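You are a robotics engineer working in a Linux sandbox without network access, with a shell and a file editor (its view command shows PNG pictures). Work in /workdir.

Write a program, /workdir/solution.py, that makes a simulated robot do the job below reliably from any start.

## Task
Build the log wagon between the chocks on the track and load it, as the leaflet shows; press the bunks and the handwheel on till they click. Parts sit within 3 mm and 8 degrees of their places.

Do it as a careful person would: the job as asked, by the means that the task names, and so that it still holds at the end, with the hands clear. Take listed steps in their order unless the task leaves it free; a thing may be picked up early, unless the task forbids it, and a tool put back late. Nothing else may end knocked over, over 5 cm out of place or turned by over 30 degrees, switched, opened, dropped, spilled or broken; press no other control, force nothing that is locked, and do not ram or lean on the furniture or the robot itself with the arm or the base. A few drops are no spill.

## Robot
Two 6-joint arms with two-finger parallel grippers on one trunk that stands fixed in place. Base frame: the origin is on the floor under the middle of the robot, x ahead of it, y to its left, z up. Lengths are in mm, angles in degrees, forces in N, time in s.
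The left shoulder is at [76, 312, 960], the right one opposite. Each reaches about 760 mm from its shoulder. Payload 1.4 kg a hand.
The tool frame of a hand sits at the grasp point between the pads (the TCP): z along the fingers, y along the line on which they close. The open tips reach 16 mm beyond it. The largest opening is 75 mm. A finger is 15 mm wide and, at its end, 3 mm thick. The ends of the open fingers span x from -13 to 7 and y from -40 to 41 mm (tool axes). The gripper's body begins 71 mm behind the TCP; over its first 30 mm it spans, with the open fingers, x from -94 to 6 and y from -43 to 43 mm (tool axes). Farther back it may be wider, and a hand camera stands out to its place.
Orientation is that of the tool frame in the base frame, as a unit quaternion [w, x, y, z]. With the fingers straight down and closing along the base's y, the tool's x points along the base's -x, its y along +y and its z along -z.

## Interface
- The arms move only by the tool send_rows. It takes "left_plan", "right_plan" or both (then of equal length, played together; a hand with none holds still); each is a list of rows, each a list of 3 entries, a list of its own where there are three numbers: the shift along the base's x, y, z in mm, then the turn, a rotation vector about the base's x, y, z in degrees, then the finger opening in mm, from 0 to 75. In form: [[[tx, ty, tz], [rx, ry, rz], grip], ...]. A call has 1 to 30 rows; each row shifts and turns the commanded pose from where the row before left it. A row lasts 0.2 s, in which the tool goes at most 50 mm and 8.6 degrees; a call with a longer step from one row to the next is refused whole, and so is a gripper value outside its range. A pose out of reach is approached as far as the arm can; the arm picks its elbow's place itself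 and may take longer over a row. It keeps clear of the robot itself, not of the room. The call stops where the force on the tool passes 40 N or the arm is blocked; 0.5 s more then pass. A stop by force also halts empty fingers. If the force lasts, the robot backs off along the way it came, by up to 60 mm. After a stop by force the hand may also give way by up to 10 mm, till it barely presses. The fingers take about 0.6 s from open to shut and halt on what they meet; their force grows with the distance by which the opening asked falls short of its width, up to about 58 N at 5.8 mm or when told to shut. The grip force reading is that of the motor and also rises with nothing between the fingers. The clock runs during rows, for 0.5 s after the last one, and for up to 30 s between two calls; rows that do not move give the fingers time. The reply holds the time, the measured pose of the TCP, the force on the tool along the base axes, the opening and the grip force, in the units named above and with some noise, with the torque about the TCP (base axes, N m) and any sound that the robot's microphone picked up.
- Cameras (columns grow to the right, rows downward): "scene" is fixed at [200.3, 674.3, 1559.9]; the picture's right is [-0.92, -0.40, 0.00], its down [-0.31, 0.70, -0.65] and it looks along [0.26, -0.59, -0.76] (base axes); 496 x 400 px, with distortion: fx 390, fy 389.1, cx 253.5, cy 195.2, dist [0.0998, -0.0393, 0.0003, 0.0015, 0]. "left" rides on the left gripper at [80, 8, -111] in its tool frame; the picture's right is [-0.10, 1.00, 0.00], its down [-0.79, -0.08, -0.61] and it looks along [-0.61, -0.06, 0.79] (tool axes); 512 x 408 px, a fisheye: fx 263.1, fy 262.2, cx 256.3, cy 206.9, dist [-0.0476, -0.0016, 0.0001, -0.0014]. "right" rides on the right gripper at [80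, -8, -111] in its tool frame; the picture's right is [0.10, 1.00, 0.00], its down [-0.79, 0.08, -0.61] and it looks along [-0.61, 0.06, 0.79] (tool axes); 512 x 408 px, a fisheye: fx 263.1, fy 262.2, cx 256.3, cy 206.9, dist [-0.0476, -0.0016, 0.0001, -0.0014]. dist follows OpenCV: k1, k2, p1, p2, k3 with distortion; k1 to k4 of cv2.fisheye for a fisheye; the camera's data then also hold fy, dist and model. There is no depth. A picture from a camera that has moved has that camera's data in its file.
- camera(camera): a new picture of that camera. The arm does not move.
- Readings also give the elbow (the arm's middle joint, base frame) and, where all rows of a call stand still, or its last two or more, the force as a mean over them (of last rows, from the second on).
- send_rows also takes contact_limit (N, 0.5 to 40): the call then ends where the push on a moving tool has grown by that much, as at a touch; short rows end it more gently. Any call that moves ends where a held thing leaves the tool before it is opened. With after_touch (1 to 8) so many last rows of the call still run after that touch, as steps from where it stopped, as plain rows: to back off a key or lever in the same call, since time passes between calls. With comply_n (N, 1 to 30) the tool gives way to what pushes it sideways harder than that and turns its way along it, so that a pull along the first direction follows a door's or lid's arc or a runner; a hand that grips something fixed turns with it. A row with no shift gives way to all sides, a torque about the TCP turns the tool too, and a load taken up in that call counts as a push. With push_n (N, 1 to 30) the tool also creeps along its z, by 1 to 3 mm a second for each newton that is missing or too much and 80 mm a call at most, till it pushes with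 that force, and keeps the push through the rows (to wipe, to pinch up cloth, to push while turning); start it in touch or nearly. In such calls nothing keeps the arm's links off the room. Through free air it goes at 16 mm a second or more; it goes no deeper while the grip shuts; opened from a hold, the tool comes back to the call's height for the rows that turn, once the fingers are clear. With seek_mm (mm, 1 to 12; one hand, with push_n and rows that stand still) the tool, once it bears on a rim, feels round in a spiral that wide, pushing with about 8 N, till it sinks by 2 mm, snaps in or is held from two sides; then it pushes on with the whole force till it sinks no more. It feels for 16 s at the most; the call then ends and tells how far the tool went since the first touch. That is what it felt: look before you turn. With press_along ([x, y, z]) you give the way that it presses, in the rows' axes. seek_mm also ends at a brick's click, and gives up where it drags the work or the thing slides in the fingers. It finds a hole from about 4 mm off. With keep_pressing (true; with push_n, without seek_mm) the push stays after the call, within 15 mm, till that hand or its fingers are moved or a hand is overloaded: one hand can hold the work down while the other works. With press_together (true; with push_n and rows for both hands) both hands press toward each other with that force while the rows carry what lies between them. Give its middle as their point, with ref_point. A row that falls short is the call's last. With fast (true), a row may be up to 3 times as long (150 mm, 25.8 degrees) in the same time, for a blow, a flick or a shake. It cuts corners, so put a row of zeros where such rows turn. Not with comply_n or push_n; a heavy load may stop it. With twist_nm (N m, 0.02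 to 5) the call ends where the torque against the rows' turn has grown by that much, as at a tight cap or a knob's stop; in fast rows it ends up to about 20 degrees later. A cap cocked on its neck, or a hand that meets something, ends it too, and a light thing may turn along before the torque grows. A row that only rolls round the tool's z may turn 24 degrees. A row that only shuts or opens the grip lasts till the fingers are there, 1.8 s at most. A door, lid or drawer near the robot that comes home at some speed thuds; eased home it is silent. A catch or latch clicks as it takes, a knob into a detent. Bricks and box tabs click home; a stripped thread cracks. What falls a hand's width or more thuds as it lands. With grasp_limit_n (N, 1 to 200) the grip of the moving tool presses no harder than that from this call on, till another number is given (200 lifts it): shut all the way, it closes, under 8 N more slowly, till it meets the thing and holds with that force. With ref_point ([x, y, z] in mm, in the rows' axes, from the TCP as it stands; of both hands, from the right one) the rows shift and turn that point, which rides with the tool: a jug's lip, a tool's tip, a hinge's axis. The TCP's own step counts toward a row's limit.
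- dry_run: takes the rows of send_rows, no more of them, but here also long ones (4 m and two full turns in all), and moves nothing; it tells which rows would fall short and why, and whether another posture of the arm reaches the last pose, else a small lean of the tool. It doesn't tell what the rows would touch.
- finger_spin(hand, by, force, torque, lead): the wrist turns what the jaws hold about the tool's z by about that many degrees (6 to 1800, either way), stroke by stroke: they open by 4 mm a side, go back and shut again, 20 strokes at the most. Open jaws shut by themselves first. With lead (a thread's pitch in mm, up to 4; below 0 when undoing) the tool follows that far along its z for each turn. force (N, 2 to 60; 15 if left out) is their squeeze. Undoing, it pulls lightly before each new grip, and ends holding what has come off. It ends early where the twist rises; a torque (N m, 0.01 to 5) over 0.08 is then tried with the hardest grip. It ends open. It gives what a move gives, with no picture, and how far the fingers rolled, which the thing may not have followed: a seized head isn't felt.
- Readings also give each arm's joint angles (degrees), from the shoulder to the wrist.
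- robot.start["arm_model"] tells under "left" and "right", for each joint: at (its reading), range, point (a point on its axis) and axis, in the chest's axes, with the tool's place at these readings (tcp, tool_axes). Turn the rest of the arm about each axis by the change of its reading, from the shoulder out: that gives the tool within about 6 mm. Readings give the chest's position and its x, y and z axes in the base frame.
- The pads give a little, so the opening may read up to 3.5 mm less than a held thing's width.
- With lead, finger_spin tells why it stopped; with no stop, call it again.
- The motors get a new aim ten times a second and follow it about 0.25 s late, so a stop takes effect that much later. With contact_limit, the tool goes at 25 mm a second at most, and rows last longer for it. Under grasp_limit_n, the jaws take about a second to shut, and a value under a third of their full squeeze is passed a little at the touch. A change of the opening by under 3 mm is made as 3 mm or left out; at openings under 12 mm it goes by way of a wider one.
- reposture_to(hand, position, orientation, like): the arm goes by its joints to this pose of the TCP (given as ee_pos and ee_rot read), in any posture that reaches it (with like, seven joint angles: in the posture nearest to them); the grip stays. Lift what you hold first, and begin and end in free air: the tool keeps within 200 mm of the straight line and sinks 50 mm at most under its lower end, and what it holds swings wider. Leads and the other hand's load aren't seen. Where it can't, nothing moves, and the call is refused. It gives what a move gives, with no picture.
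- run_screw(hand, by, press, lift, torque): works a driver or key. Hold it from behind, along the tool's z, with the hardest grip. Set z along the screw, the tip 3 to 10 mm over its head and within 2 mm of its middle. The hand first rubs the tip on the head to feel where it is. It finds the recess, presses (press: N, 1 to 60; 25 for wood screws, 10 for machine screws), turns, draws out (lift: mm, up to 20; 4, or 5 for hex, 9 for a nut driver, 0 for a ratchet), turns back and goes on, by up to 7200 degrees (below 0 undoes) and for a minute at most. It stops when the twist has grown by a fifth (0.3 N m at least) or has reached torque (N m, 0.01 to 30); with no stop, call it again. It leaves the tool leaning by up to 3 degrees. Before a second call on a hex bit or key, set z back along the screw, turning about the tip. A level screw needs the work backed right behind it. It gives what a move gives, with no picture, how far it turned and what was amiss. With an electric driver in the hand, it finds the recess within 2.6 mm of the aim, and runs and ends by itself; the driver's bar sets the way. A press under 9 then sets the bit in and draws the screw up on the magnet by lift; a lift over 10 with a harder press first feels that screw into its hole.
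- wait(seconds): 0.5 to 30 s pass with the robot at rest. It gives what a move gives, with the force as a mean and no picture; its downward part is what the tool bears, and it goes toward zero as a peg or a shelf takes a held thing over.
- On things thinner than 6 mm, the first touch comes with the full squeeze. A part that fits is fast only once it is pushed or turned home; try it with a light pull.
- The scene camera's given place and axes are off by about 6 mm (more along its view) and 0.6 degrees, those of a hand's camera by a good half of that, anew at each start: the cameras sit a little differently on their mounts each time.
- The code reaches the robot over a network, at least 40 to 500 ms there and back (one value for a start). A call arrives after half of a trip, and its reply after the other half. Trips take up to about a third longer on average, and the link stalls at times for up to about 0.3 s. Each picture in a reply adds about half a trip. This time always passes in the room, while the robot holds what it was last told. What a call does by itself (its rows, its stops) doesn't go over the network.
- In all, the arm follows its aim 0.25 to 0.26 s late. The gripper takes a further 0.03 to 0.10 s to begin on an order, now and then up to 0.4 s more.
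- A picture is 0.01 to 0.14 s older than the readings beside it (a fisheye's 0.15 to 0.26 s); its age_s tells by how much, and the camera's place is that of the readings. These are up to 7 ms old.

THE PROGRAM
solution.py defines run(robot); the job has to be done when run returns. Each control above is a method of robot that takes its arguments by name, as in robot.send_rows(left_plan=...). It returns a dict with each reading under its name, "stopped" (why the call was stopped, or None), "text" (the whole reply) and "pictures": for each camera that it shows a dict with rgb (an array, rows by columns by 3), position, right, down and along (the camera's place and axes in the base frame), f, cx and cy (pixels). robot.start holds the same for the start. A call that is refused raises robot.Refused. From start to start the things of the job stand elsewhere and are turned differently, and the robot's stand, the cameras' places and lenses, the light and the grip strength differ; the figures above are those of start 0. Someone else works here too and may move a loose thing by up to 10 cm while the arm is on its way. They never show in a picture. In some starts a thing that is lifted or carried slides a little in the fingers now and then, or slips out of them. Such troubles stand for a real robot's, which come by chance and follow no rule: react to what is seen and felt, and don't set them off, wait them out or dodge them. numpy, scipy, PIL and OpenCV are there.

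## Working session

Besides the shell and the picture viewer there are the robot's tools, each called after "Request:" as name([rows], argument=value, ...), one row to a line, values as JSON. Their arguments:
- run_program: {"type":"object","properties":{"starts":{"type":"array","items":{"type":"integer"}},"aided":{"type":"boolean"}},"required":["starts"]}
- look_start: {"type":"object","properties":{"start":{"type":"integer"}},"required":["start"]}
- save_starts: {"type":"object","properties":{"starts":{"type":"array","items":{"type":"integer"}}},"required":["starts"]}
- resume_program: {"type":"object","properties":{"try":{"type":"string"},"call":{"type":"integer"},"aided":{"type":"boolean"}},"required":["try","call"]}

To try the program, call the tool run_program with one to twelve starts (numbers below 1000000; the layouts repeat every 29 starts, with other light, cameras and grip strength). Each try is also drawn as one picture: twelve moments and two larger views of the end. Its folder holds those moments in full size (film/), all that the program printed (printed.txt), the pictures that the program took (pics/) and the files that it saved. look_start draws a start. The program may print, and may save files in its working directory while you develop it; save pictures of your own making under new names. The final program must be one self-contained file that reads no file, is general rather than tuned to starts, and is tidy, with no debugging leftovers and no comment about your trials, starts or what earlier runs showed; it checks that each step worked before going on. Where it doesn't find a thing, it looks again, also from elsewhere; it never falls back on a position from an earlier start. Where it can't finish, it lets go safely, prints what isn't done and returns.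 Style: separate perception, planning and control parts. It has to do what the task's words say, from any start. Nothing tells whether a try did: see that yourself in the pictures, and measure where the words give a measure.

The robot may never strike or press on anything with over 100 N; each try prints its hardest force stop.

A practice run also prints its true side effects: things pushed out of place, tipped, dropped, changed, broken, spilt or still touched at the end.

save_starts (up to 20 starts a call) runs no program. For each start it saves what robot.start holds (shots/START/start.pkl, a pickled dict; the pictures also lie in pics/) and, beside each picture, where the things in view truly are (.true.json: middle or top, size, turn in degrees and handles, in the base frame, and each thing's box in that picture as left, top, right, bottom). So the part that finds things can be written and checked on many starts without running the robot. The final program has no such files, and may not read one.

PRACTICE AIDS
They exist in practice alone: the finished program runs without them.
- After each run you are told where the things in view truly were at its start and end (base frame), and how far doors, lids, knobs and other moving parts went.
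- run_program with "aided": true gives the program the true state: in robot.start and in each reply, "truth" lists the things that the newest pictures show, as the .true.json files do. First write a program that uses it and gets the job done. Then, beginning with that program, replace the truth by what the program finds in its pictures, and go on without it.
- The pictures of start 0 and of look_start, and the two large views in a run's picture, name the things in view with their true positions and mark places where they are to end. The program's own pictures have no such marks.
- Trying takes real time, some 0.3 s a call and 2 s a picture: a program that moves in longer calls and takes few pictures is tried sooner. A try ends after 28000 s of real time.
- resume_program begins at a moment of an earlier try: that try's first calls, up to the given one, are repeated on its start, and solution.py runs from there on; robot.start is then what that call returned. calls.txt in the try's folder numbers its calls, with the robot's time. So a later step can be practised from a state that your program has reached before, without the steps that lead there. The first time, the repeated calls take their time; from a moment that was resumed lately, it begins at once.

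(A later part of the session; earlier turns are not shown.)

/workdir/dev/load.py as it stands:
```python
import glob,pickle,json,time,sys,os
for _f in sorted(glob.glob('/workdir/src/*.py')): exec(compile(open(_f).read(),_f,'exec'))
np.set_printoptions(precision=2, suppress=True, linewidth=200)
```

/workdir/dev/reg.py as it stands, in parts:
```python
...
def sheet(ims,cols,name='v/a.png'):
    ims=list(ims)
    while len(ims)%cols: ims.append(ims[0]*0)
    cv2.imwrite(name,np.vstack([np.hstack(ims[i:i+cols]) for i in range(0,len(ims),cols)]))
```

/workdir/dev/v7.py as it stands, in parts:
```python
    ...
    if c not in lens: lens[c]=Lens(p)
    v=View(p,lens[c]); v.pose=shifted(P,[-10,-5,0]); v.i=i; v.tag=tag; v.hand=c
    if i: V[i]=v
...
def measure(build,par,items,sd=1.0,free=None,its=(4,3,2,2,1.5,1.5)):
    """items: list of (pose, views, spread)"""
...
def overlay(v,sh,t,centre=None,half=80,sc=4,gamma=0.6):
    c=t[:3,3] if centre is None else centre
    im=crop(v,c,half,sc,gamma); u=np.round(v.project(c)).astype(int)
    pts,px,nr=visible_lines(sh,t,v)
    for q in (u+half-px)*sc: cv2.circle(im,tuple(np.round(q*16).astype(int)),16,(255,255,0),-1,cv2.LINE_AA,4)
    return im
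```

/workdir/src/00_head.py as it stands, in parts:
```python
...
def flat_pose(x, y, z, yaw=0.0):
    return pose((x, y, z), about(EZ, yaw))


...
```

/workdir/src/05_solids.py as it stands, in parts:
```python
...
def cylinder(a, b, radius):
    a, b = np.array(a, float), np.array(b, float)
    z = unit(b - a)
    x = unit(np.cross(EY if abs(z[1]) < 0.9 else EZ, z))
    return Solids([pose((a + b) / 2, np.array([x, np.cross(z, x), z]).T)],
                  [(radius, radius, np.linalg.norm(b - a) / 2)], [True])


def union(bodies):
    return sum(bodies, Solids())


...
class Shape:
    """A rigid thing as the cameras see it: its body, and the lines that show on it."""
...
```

View /workdir/v/a.png

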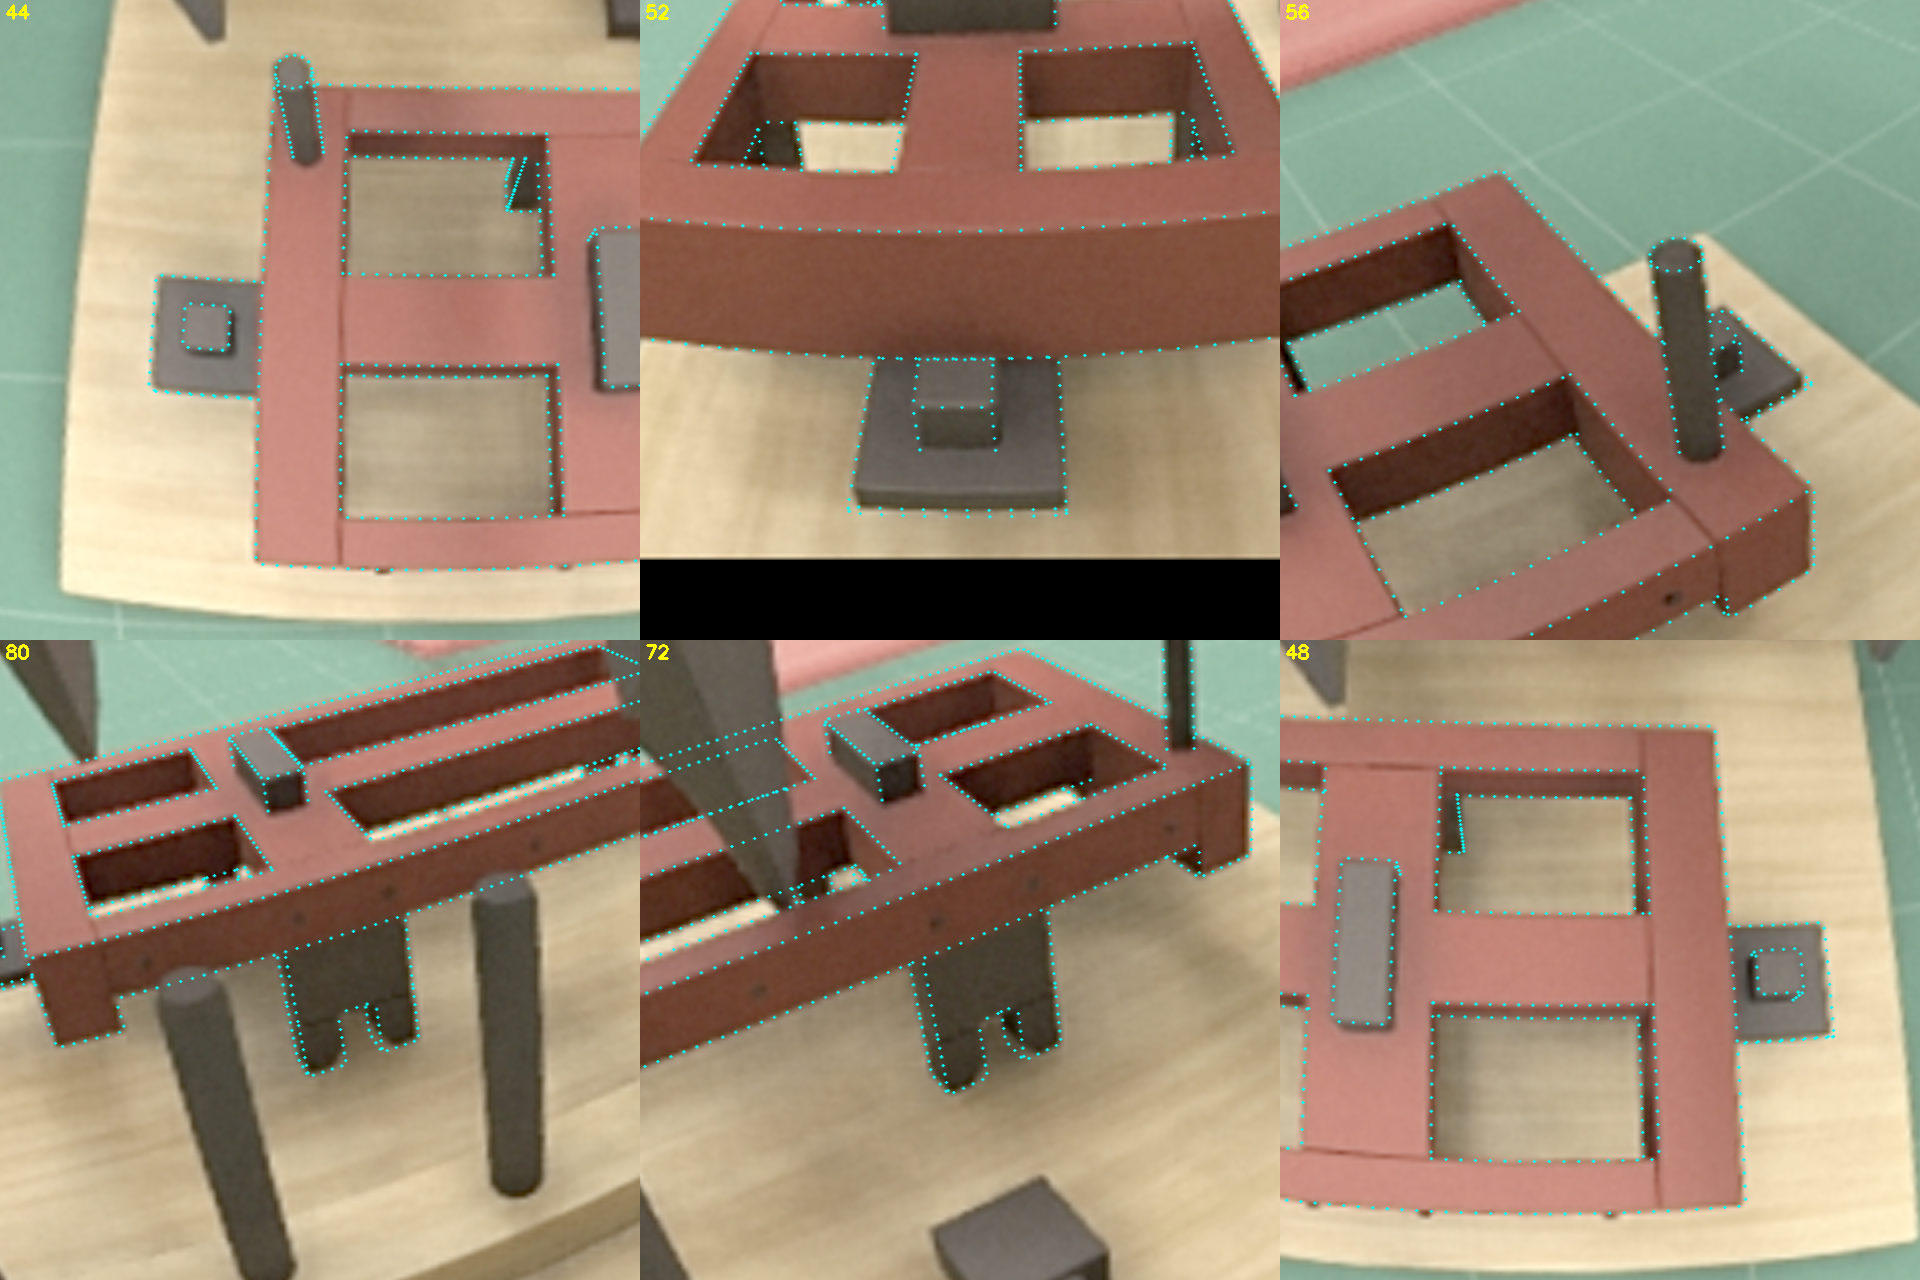

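```bash
cd /workdir; sed -i 's/\[-10,-5,0\]/[-10,-5,0.35]/' dev/v7.py; cat > dev/m_rest.py <<'EOF'
exec(open('dev/v7.py').read())
ims=[]
def track(L,W,h,sl,sw,sz,p,g,rw,rz,cx,c0,c1,cz,cw):
    B=[box((-L,L),(-W,W),(0,h))]+[box((p*(i-4.5)-sw,p*(i-4.5)+sw),(-sl,sl),(h-1,sz)) for i in range(10)]
    for s in(-1,1):
        B+=[box((-L,L),(s*(g-rw),s*(g+rw)),(sz-1,rz))]
        B+=[box((a*cx+b*c0,a*cx+b*c1),(s*(g-cw),s*(g+cw)),(rz-1,cz)) for a in(-1,1) for b in(-1,1)]
    return Shape(union(B),3.0)
par=dict(L=140,W=55,h=8,sl=44,sw=5,sz=13,p=28,g=24,rw=1.5,rz=25,cx=52,c0=15,c1=20,cz=32,cw=2)
sh,(t,)=measure(track,par,[(flat_pose(435,100,742,-90),[V[i] for i in(4,8,12,16,24,28)],[2,2,.001,.01,.01,1])],its=(5,4,3,3,2,1.5),sd=2)
ims+=[overlay(V[i],sh,t,c,96,2) for i,c in[(8,[435,130,765]),(20,[435,150,760]),(24,[415,60,765]),(28,[435,150,765])]]
def coupler(a,b,w,h,nw,n0,n1,h0,h1,hw,e,k,k2,k3,hh,hz):
    return Shape(union([box((a,b),(-w,w),(0,h)),box((b-1,h0+1),(-nw,nw),(n0,n1)),box((h0,h1),(-hw,hw),(hz,hh)),box((h1-1,e),(k,hw),(hz,hh)),box((k2,e),(k3,k+1),(hz,hh))]),1.5)
par=dict(a=-20,b=-2,w=9,h=12,nw=4,n0=2,n1=10,h0=8,h1=14,hw=8,e=20,k=3,k2=17,k3=-3,hh=12,hz=0)
sh,T=measure(coupler,par,[(flat_pose(426,312,750,-95),[V[i] for i in(60,72,68,44,40)],[.5,.5,.001,.01,.01,2]),(flat_pose(490,286,750,-42),[V[i] for i in(64,68,60,4)],[.5,.5,.001,.01,.01,2])],its=(4,3,3,2,2,1.5))
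ims+=[overlay(V[i],sh,T[k],None,48,4) for i,k in[(72,0),(64,1)]]
def wheel(R,r,z0,z1,hr,hz):
    return Shape(union([cylinder((0,0,0),(0,0,hz),hr)]),1.5,rings=[((0,0,z1),R,EZ),((0,0,z1),r,EZ)])
sh,T=measure(wheel,dict(R=13,r=10.5,z0=9,z1=11,hr=4.5,hz=13),[(flat_pose(627,332,742),[V[i] for i in(76,68,64,24,56)],[1,1,.001,.01,.01,.01])],its=(4,3,3,2,2,1.5))
ims+=[overlay(V[i],sh,T[0],T[0][:3,3]+[0,0,8],h,s) for i,h,s in[(76,48,4),(68,24,8)]]
def ws(ar,L,f0,f1,fr,t1,tr,hr,h1):
    B=[cylinder((0,-L,0),(0,L,0),ar)]
    for s in(-1,1): B+=[cylinder((0,s*f0,0),(0,s*f1,0),fr),cylinder((0,s*f0+s*.5,0),(0,s*t1,0),tr),cylinder((0,s*f1,0),(0,s*h1,0),hr)]
    return Shape(union(B),2.0)
sh,T=measure(ws,dict(ar=3,L=38,f0=20,f1=21.5,fr=18,t1=28,tr=15.5,hr=5,h1=30),[(flat_pose(310,-160,768,-88),[V[i] for i in(85,89,93,97,101,117)],[1,1,1,.01,.01,1])],its=(4,3,3,2,2,1.5))
ims+=[overlay(V[i],sh,T[0],None,96,2) for i in(89,97,101)]
def bunk(w,L,h,hy,hr):
    return Shape(box((-w,w),(-L,L),(0,h)),3,rings=[((0,s*hy,h),hr,EZ) for s in(-1,1)])
sh,T=measure(bunk,dict(w=9,L=44,h=14,hy=36,hr=4),[(flat_pose(272,-230,750,98),[V[i] for i in(109,85,93,97,113)],[1,1,.001,.01,.01,1])],its=(4,3,3,2,2,1.5))
ims+=[overlay(V[i],sh,T[0],None,96,2) for i in(109,)]
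def stake(r,h): return Shape(cylinder((0,0,0),(0,0,h),r),2)
sh,T=measure(stake,dict(r=4,h=51),[(flat_pose(x,y,762),[V[i] for i in(80,72,60,40,36,48)],[1,1,.001,.01,.01,.01]) for x,y in[(272,325),(309,321),(346,318),(383,315)]],its=(4,3,3,2,2,1.5))
ims+=[overlay(V[80],sh,T[2],T[2][:3,3]+[0,0,20],96,2)]
def board(x0,x1,L,h,r0,r1,ra,rb,rh): return Shape(box((x0,x1),(-L,L),(0,h))+box((r0,r1),(ra,rb),(h-1,rh)),5)
sh,T=measure(board,dict(x0=-90,x1=90,L=145,h=8,r0=39,r1=59,ra=-140,rb=8,rh=20),[(flat_pose(398,362,742,-95),[V[i] for i in(80,72,60,40,36,48,32,44)],[1,1,.001,.01,.01,1])],its=(9,7,5,4,3,3,2,2,1.5),sd=4)
ims+=[overlay(V[40],sh,T[0],None,192,1)]
def log(r,L): return Shape(cylinder((-L,0,0),(L,0,0),r),3)
sh,T=measure(log,dict(r=15,L=75),[(flat_pose(x,y,765,-88),[V[i] for i in(121,125)],[1,1,1,.01,.01,1]) for x,y in[(394,-172),(450,-170),(506,-169)]],its=(4,3,3,2,2,1.5))
ims+=[overlay(V[121],sh,T[1],None,192,1)]
sheet(ims,5)
EOF
time python3 dev/m_rest.py
```

```text
L=140.21(0.13) W=54.76(0.05) h=10.90(0.12) sl=45.94(0.07) sw=5.95(0.03) sz=14.01(0.07) p=28.15(0.02) g=23.90(0.03) rw=1.38(0.03) rz=26.09(0.06) cx=52.12(0.07) c0=14.24(0.11) c1=19.00(0.08) cz=32.31(0.10) cw=1.21(0.08)
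  pose [433.87 100.06 742.  ] yaw -90.0 tilt 0.0
a=-19.39(0.28) b=-2.76(0.28) w=8.77(0.05) h=9.67(0.13) nw=3.92(0.09) n0=1.00(0.37) n1=8.18(0.21) h0=7.16(0.28) h1=12.50(0.28) hw=7.57(0.07) e=19.79(0.29) k=2.45(0.22) k2=16.72(0.29) k3=-2.56(0.14) hh=11.84(0.13) hz=0.99(0.27)
  pose [423.96 311.79 750.  ] yaw -95.0 tilt 0.0
  pose [488.19 285.67 750.  ] yaw -41.9 tilt 0.0
R=12.77(0.08) r=11.29(0.09) z0=9.00(1.00) z1=10.76(0.16) hr=4.37(0.13) hz=13.33(0.31)
  pose [625.88 332.18 742.  ] yaw 0.0 tilt 0.0
ar=2.96(0.05) L=37.52(0.12) f0=20.43(0.06) f1=20.80(0.07) fr=18.09(0.07) t1=27.62(0.06) tr=15.94(0.09) hr=5.23(0.29) h1=29.43(0.16)
  pose [ 308.21 -160.73  768.68] yaw -88.3 tilt 0.0
w=8.89(0.06) L=43.97(0.14) h=14.03(0.13) hy=35.09(0.12) hr=3.14(0.09)
  pose [ 270.21 -229.55  750.  ] yaw 97.7 tilt 0.0
r=3.87(0.03) h=50.67(0.14)
  pose [270.57 324.32 762.  ] yaw -0.0 tilt 0.0
  pose [307.53 321.44 762.  ] yaw -0.0 tilt 0.0
  pose [344.15 317.69 762.  ] yaw -0.0 tilt 0.0
  pose [380.94 314.52 762.  ] yaw -0.0 tilt 0.0
x0=-89.17(0.90) x1=90.34(0.90) L=144.70(0.10) h=8.07(0.12) r0=39.59(0.90) r1=57.49(0.90) ra=-137.97(0.28) rb=4.77(0.17) rh=20.13(0.11)
  pose [396.42 362.12 742.  ] yaw -95.0 tilt 0.0
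r=14.94(0.04) L=74.30(0.11)
  pose [ 392.68 -172.04  765.85] yaw -88.3 tilt 0.0
  pose [ 448.48 -170.49  766.04] yaw -88.4 tilt 0.0
  pose [ 504.34 -168.93  766.15] yaw -88.5 tilt 0.0
real	0m7.936s
user	0m9.224s
sys	0m0.111s
```

View /workdir/v/a.png

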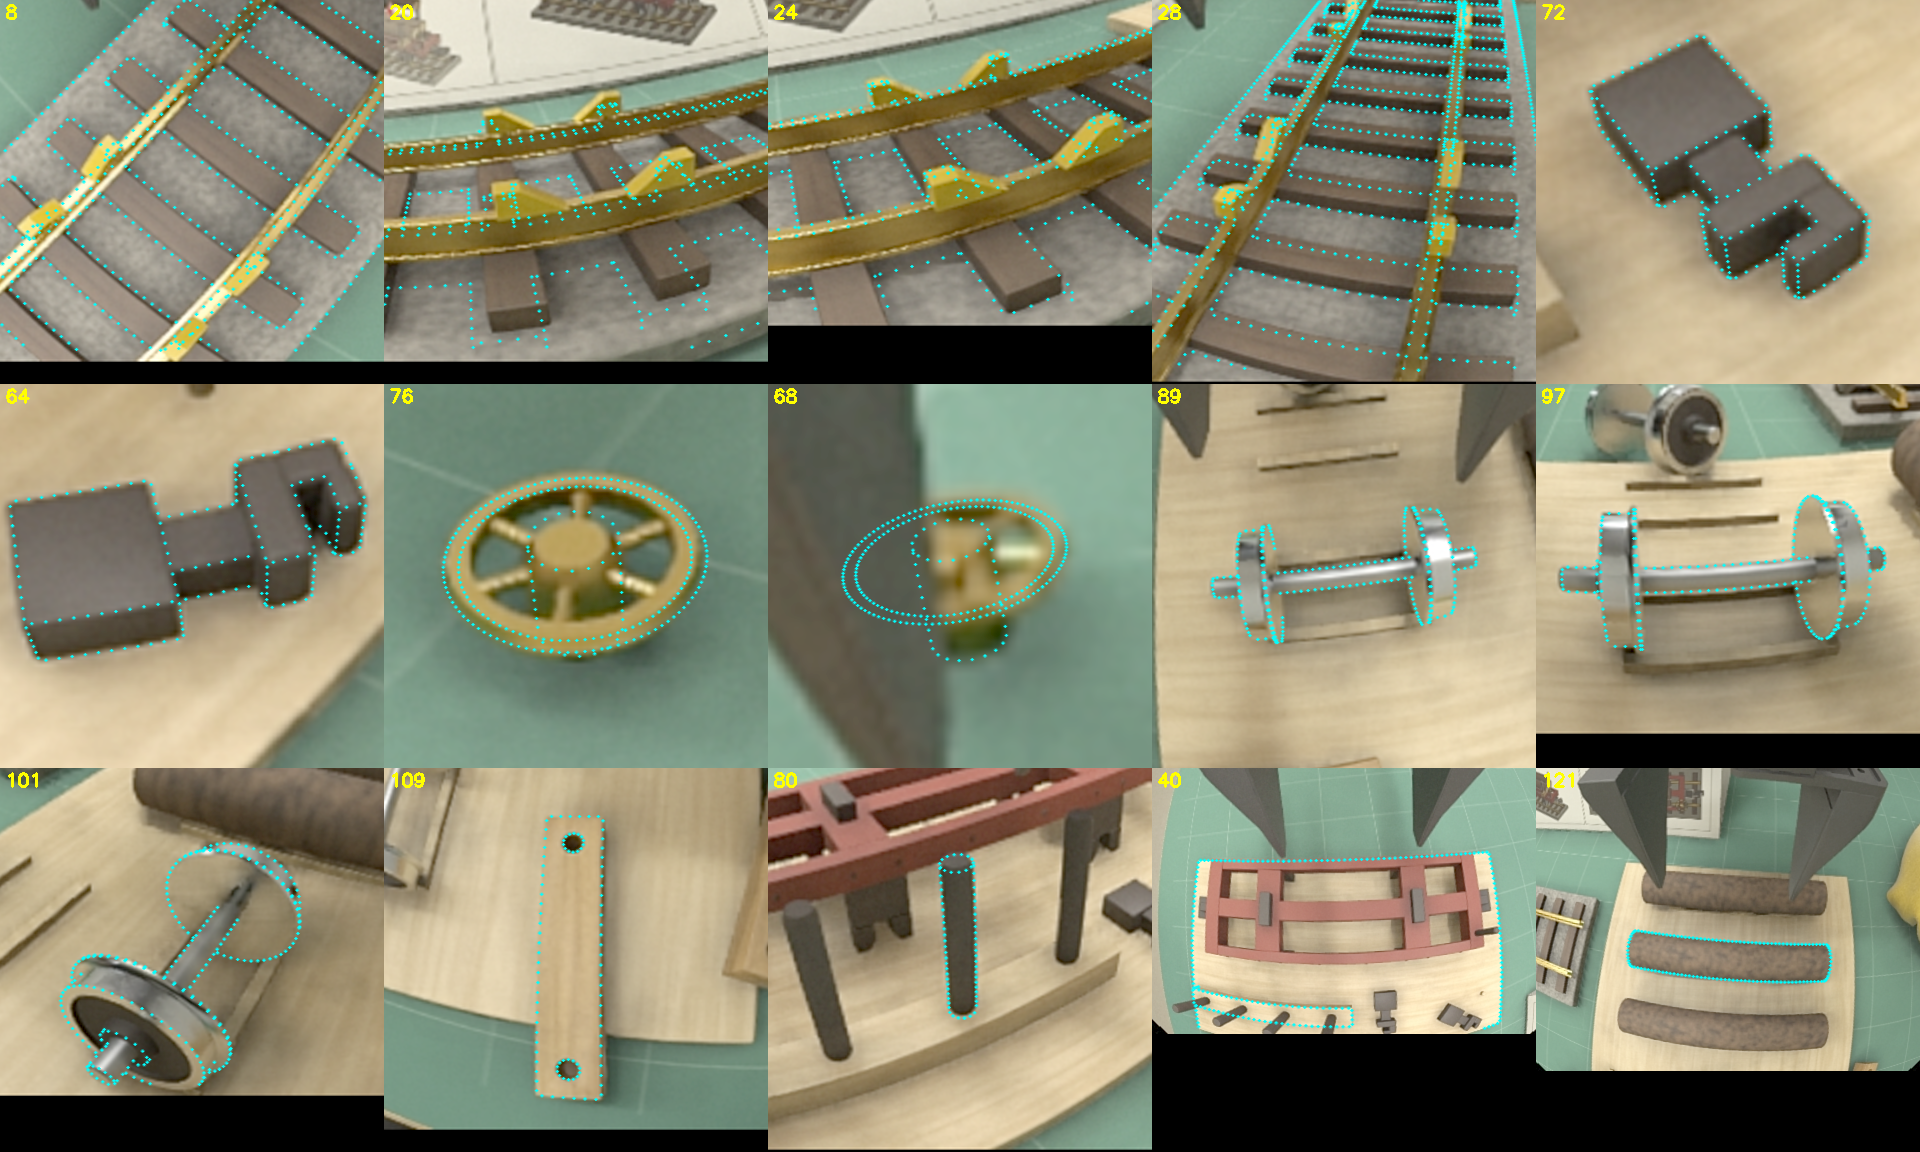

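```bash
cd /workdir && ls -la . src dev runs && wc -l src/* dev/*.py && cat src/00_head.py src/05_solids.py
```

```text
.:
total 44
drwxr-xr-x  9 agent agent 4096 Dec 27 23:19 .
drwxr-xr-x 22 root  root  4096 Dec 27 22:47 ..
drwxr-xr-x  2 agent agent 4096 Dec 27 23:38 dev
drwxr-xr-x  2 agent agent 4096 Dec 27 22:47 pics
drwxr-xr-x  8 agent agent 4096 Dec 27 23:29 runs
drwxr-xr-x 31 agent agent 4096 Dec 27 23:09 shots
-rw-r--r--  1 agent agent 6897 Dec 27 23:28 solution.py
drwxr-xr-x  2 agent agent 4096 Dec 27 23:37 src
drwxr-xr-x  3 agent agent 4096 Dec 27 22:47 start0
drwxr-xr-x  2 agent agent 4096 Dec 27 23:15 v

dev:
total 80
drwxr-xr-x 2 agent agent 4096 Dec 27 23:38 .
drwxr-xr-x 9 agent agent 4096 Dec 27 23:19 ..
-rw-r--r-- 1 agent agent 1046 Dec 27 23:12 cam0.py
-rw-r--r-- 1 agent agent 1030 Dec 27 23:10 ex1.py
-rw-r--r-- 1 agent agent  833 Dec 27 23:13 ex2.py
-rw-r--r-- 1 agent agent 1871 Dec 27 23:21 ex3.py
-rw-r--r-- 1 agent agent 1160 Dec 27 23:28 ex4.py
-rw-r--r-- 1 agent agent 4373 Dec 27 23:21 ex_base.py
-rw-r--r-- 1 agent agent 2502 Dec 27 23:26 fitarm.py
-rw-r--r-- 1 agent agent 1364 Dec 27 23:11 kin0.py
-rw-r--r-- 1 agent agent  190 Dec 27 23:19 load.py
-rw-r--r-- 1 agent agent 1232 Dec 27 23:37 m_frame.py
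-rw-r--r-- 1 agent agent 3476 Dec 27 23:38 m_rest.py
-rw-r--r-- 1 agent agent  477 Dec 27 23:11 mont.py
-rw-r--r-- 1 agent agent 5490 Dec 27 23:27 poses007.pkl
-rw-r--r-- 1 agent agent 1434 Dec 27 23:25 reg.py
-rw-r--r-- 1 agent agent  993 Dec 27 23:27 reg2.py
-rw-r--r-- 1 agent agent 3411 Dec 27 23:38 v7.py

runs:
total 32
drwxr-xr-x 8 agent agent 4096 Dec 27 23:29 .
drwxr-xr-x 9 agent agent 4096 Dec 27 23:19 ..
drwxr-xr-x 3 agent agent 4096 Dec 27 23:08 002_start1
drwxr-xr-x 4 agent agent 4096 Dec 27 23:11 004_start0
drwxr-xr-x 4 agent agent 4096 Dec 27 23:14 005_start4
drwxr-xr-x 4 agent agent 4096 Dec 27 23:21 006_start4
drwxr-xr-x 4 agent agent 4096 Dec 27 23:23 007_start4
drwxr-xr-x 4 agent agent 4096 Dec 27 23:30 008_start4

src:
total 40
drwxr-xr-x 2 agent agent 4096 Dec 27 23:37 .
drwxr-xr-x 9 agent agent 4096 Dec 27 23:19 ..
-rw-r--r-- 1 agent agent 2244 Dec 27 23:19 00_head.py
-rw-r--r-- 1 agent agent 6767 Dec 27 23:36 05_solids.py
-rw-r--r-- 1 agent agent 8561 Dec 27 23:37 10_camera.py
-rw-r--r-- 1 agent agent 4805 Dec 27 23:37 15_fit.py
   85 src/00_head.py
  141 src/05_solids.py
  167 src/10_camera.py
   95 src/15_fit.py
   18 dev/cam0.py
   26 dev/ex1.py
   21 dev/ex2.py
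   36 dev/ex3.py
   22 dev/ex4.py
   77 dev/ex_base.py
   41 dev/fitarm.py
   29 dev/kin0.py
    3 dev/load.py
   15 dev/m_frame.py
   40 dev/m_rest.py
    8 dev/mont.py
   27 dev/reg.py
   20 dev/reg2.py
   54 dev/v7.py
  925 total
"""Builds the log wagon on the chocked track and loads it, as the leaflet shows.

Perception registers each hand picture to the grid of the cutting mat and fits models of the parts to it.
Planning chooses grasps that the arms can reach at both the pick and the place, clear of everything else.
Control drives the soft arms by their readings and checks each step. Lengths in mm, angles in degrees.
"""
import itertools

import cv2
import numpy as np
from scipy import ndimage
from scipy.spatial.transform import Rotation

# ======================================================================================================
# Geometry
# ======================================================================================================

EX, EY, EZ = np.eye(3)


def unit(v):
    v = np.asarray(v, float)
    return v / (np.linalg.norm(v, axis=-1, keepdims=True) + 1e-12)


def turn(rotvec_rad):
    return cv2.Rodrigues(np.asarray(rotvec_rad, float))[0]


def about(axis, degrees):
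    return turn(unit(axis) * np.radians(degrees))


def rotvec(rot):
    return Rotation.from_matrix(rot).as_rotvec()


def pose(position=(0, 0, 0), rot=None):
    t = np.eye(4)
    t[:3, 3] = position
    if rot is not None:
        t[:3, :3] = rot
    return t


def flat_pose(x, y, z, yaw=0.0):
    return pose((x, y, z), about(EZ, yaw))


def inverse(t):
    return pose(-t[:3, :3].T @ t[:3, 3], t[:3, :3].T)


def apply(t, points):
    return np.asarray(points, float) @ t[:3, :3].T + t[:3, 3]


def shifted(t, shift):
    return pose(t[:3, 3] + shift, t[:3, :3])


def nudged(t, step):
    """The pose shifted by step[:3] and turned about its own origin by the rotation vector step[3:] (rad)."""
    return pose(t[:3, 3] + step[:3], turn(step[3:]) @ t[:3, :3])


def difference(a, b):
    """The step that nudges pose b into pose a."""
    return np.r_[a[:3, 3] - b[:3, 3], rotvec(a[:3, :3] @ b[:3, :3].T)]


def gap(a, b):
    """Distance (mm) and angle (degrees) between two poses."""
    step = difference(a, b)
    return np.linalg.norm(step[:3]), np.degrees(np.linalg.norm(step[3:]))


def yaw_of(t):
    return np.degrees(np.arctan2(t[1, 0], t[0, 0]))


def wrapped(value, period=360.0):
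    return (value + period / 2) % period - period / 2


class Solids:
    """A body made of boxes and cylinders (round about their own z)."""

    def __init__(self, poses=(), halves=(), round_=()):
        self.poses = np.array(poses, float).reshape(-1, 4, 4)
        self.halves = np.array(halves, float).reshape(-1, 3)
        self.round = np.array(round_, bool).reshape(-1)

    def __add__(self, other):
        return Solids(np.concatenate([self.poses, other.poses]), np.concatenate([self.halves, other.halves]),
                      np.concatenate([self.round, other.round]))

    def __len__(self):
        return len(self.round)

    def at(self, t):
        return Solids(t @ self.poses, self.halves, self.round)

    def near(self, point, radius):
        keep = self.distances(np.array([point]))[0] < radius
        return Solids(self.poses[keep], self.halves[keep], self.round[keep])

    def _local(self, points):
        rots = self.poses[:, :3, :3]
        flat = points @ rots.transpose(1, 0, 2).reshape(3, -1)
        return flat.reshape(len(points), -1, 3) - np.einsum("mi,mij->mj", self.poses[:, :3, 3], rots)

    def distances(self, points):
        """Signed distance of each point from each solid."""
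        local = self._local(points)
        over = np.abs(local) - self.halves
        over[:, self.round, 0] = np.hypot(local[:, self.round, 0], local[:, self.round, 1]) - self.halves[self.round, 0]
        over[:, self.round, 1] = -1e3
        return np.sqrt((np.maximum(over, 0) ** 2).sum(2)) + np.minimum(over.max(2), 0)

    def distance(self, points):
        return self.distances(points).min(1) if len(self) else np.full(len(points), 1e3)

    def hides(self, points, eye, skin=0.25):
        """Whether the line of sight from the eye to each point passes through the body."""
        if not len(self) or not len(points):
            return np.zeros(len(points), bool)
        start, half = self._local(points), self.halves - skin
        step = self._local(eye[None]) - start
        step[np.abs(step) < 1e-9] = 1e-9
        a, b = (-half - start) / step, (half - start) / step
        enter, leave = np.minimum(a, b).max(2), np.maximum(a, b).min(2)
        s, d = start[:, self.round, :2], step[:, self.round, :2]
        dd, sd = (d * d).sum(2), (s * d).sum(2)
        square = sd * sd - dd * ((s * s).sum(2) - half[self.round, 0] ** 2)
        root = np.sqrt(np.maximum(square, 0))
        enter[:, self.round] = np.maximum(enter[:, self.round], np.where(square > 0, (-sd - root) / dd, 2))
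        leave[:, self.round] = np.minimum(leave[:, self.round], (-sd + root) / dd)
        return ((enter < leave) & (leave > 0) & (enter < 1)).any(1)


def box(x, y, z):
    """A box between the given (low, high) bounds."""
    low, high = np.sort(np.array([x, y, z], float), 1).T
    return Solids([pose((low + high) / 2)], [(high - low) / 2], [False])


def cylinder(a, b, radius):
    a, b = np.array(a, float), np.array(b, float)
    z = unit(b - a)
    x = unit(np.cross(EY if abs(z[1]) < 0.9 else EZ, z))
    return Solids([pose((a + b) / 2, np.array([x, np.cross(z, x), z]).T)],
                  [(radius, radius, np.linalg.norm(b - a) / 2)], [True])


def union(bodies):
    return sum(bodies, Solids())


def spaced(half, step):
    count = max(2, int(round(2 * half / step)))
    return ((np.arange(count) + 0.5) / count * 2 - 1) * half


def circle(centre, radius, step, rot=np.eye(3)):
    """Points round a circle about rot's z, and their outward normals."""
    angle = spaced(np.pi, min(step / radius, 0.45))
    outward = np.c_[np.cos(angle), np.sin(angle), 0 * angle] @ rot.T
    return centre + radius * outward, outward


def sharp_edges(body, step):
    """Points on the solids' sharp edges, each with the normals of its two faces."""
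    found = []
    for t, half, is_round in zip(body.poses, body.halves, body.round):
        axes = t[:3, :3].T
        for sign in (-1, 1) if is_round else ():
            points, outward = circle(t[:3, 3] + sign * half[2] * axes[2], half[0], step, t[:3, :3])
            found.append(np.stack(np.broadcast_arrays(points, outward, sign * axes[2]), 1))
        for k, a, b in () if is_round else itertools.product(range(3), (-1, 1), (-1, 1)):
            i, j = (k + 1) % 3, (k + 2) % 3
            points = t[:3, 3] + a * half[i] * axes[i] + b * half[j] * axes[j] + np.outer(spaced(half[k], step), axes[k])
            found.append(np.stack(np.broadcast_arrays(points, a * axes[i], b * axes[j]), 1))
    return np.concatenate(found)


class Shape:
    """A rigid thing as the cameras see it: its body, and the lines that show on it."""

    def __init__(self, body, step=3.0, drawn=None, rings=()):
        self.body, self.step = body, step
        self.drawn = body if drawn is None else drawn
        edges = sharp_edges(self.drawn, step)
        point, one, other = edges.transpose(1, 0, 2)
        free = [body.distance(point + 0.3 * (a * one + b * other)) > 0 for a, b in ((1, -1), (-1, 1), (1, 1))]
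        self.kept = (free[0] == free[1]) & free[2]
        edges = edges[self.kept]
        lines = [np.stack([edges[:, 0], np.cross(edges[:, 1], edges[:, 2]), edges[:, 1], edges[:, 2]], 1)]
        for centre, radius, normal in rings:
            rot = cylinder((0, 0, 0), normal, 1).poses[0, :3, :3]
            points, outward = circle(np.array(centre, float), radius, step / 2, rot)
            lines.append(np.stack(np.broadcast_arrays(points, np.cross(rot[:, 2], outward), rot[:, 2], rot[:, 2]), 1))
        self.lines = np.concatenate(lines)
        self.hull = sharp_edges(body, 8.0)[:, 0]

    def outline(self, eye):
        """Points and directions of the lines that the eye (given in the shape's axes) sees."""
        points, tangents, one, other = self.lines.transpose(1, 0, 2)
        sight = unit(eye - points)
        facing = np.maximum((sight * one).sum(1), (sight * other).sum(1)) > 0.1
        points, tangents = [points[facing]], [tangents[facing]]
        for t, half in zip(self.drawn.poses[self.drawn.round], self.drawn.halves[self.drawn.round]):
            x, y, _ = (eye - t[:3, 3]) @ t[:3, :3]
            if half[2] < 1.5 or np.hypot(x, y) < 1.5 * half[0]:
                continue
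            along = spaced(half[2], self.step)
            for side in (-1, 1):
                angle = np.arctan2(y, x) + side * np.arccos(half[0] / np.hypot(x, y))
                rim = t[:3, 3] + half[0] * (np.cos(angle) * t[:3, 0] + np.sin(angle) * t[:3, 1])
                points.append(rim + np.outer(along, t[:3, 2]))
                tangents.append(np.tile(t[:3, 2], (len(along), 1)))
        points, tangents = np.concatenate(points), np.concatenate(tangents)
        seen = ~self.body.hides(points, eye) & (np.abs((unit(eye - points) * tangents).sum(1)) < 0.95)
        return points[seen], tangents[seen]
```

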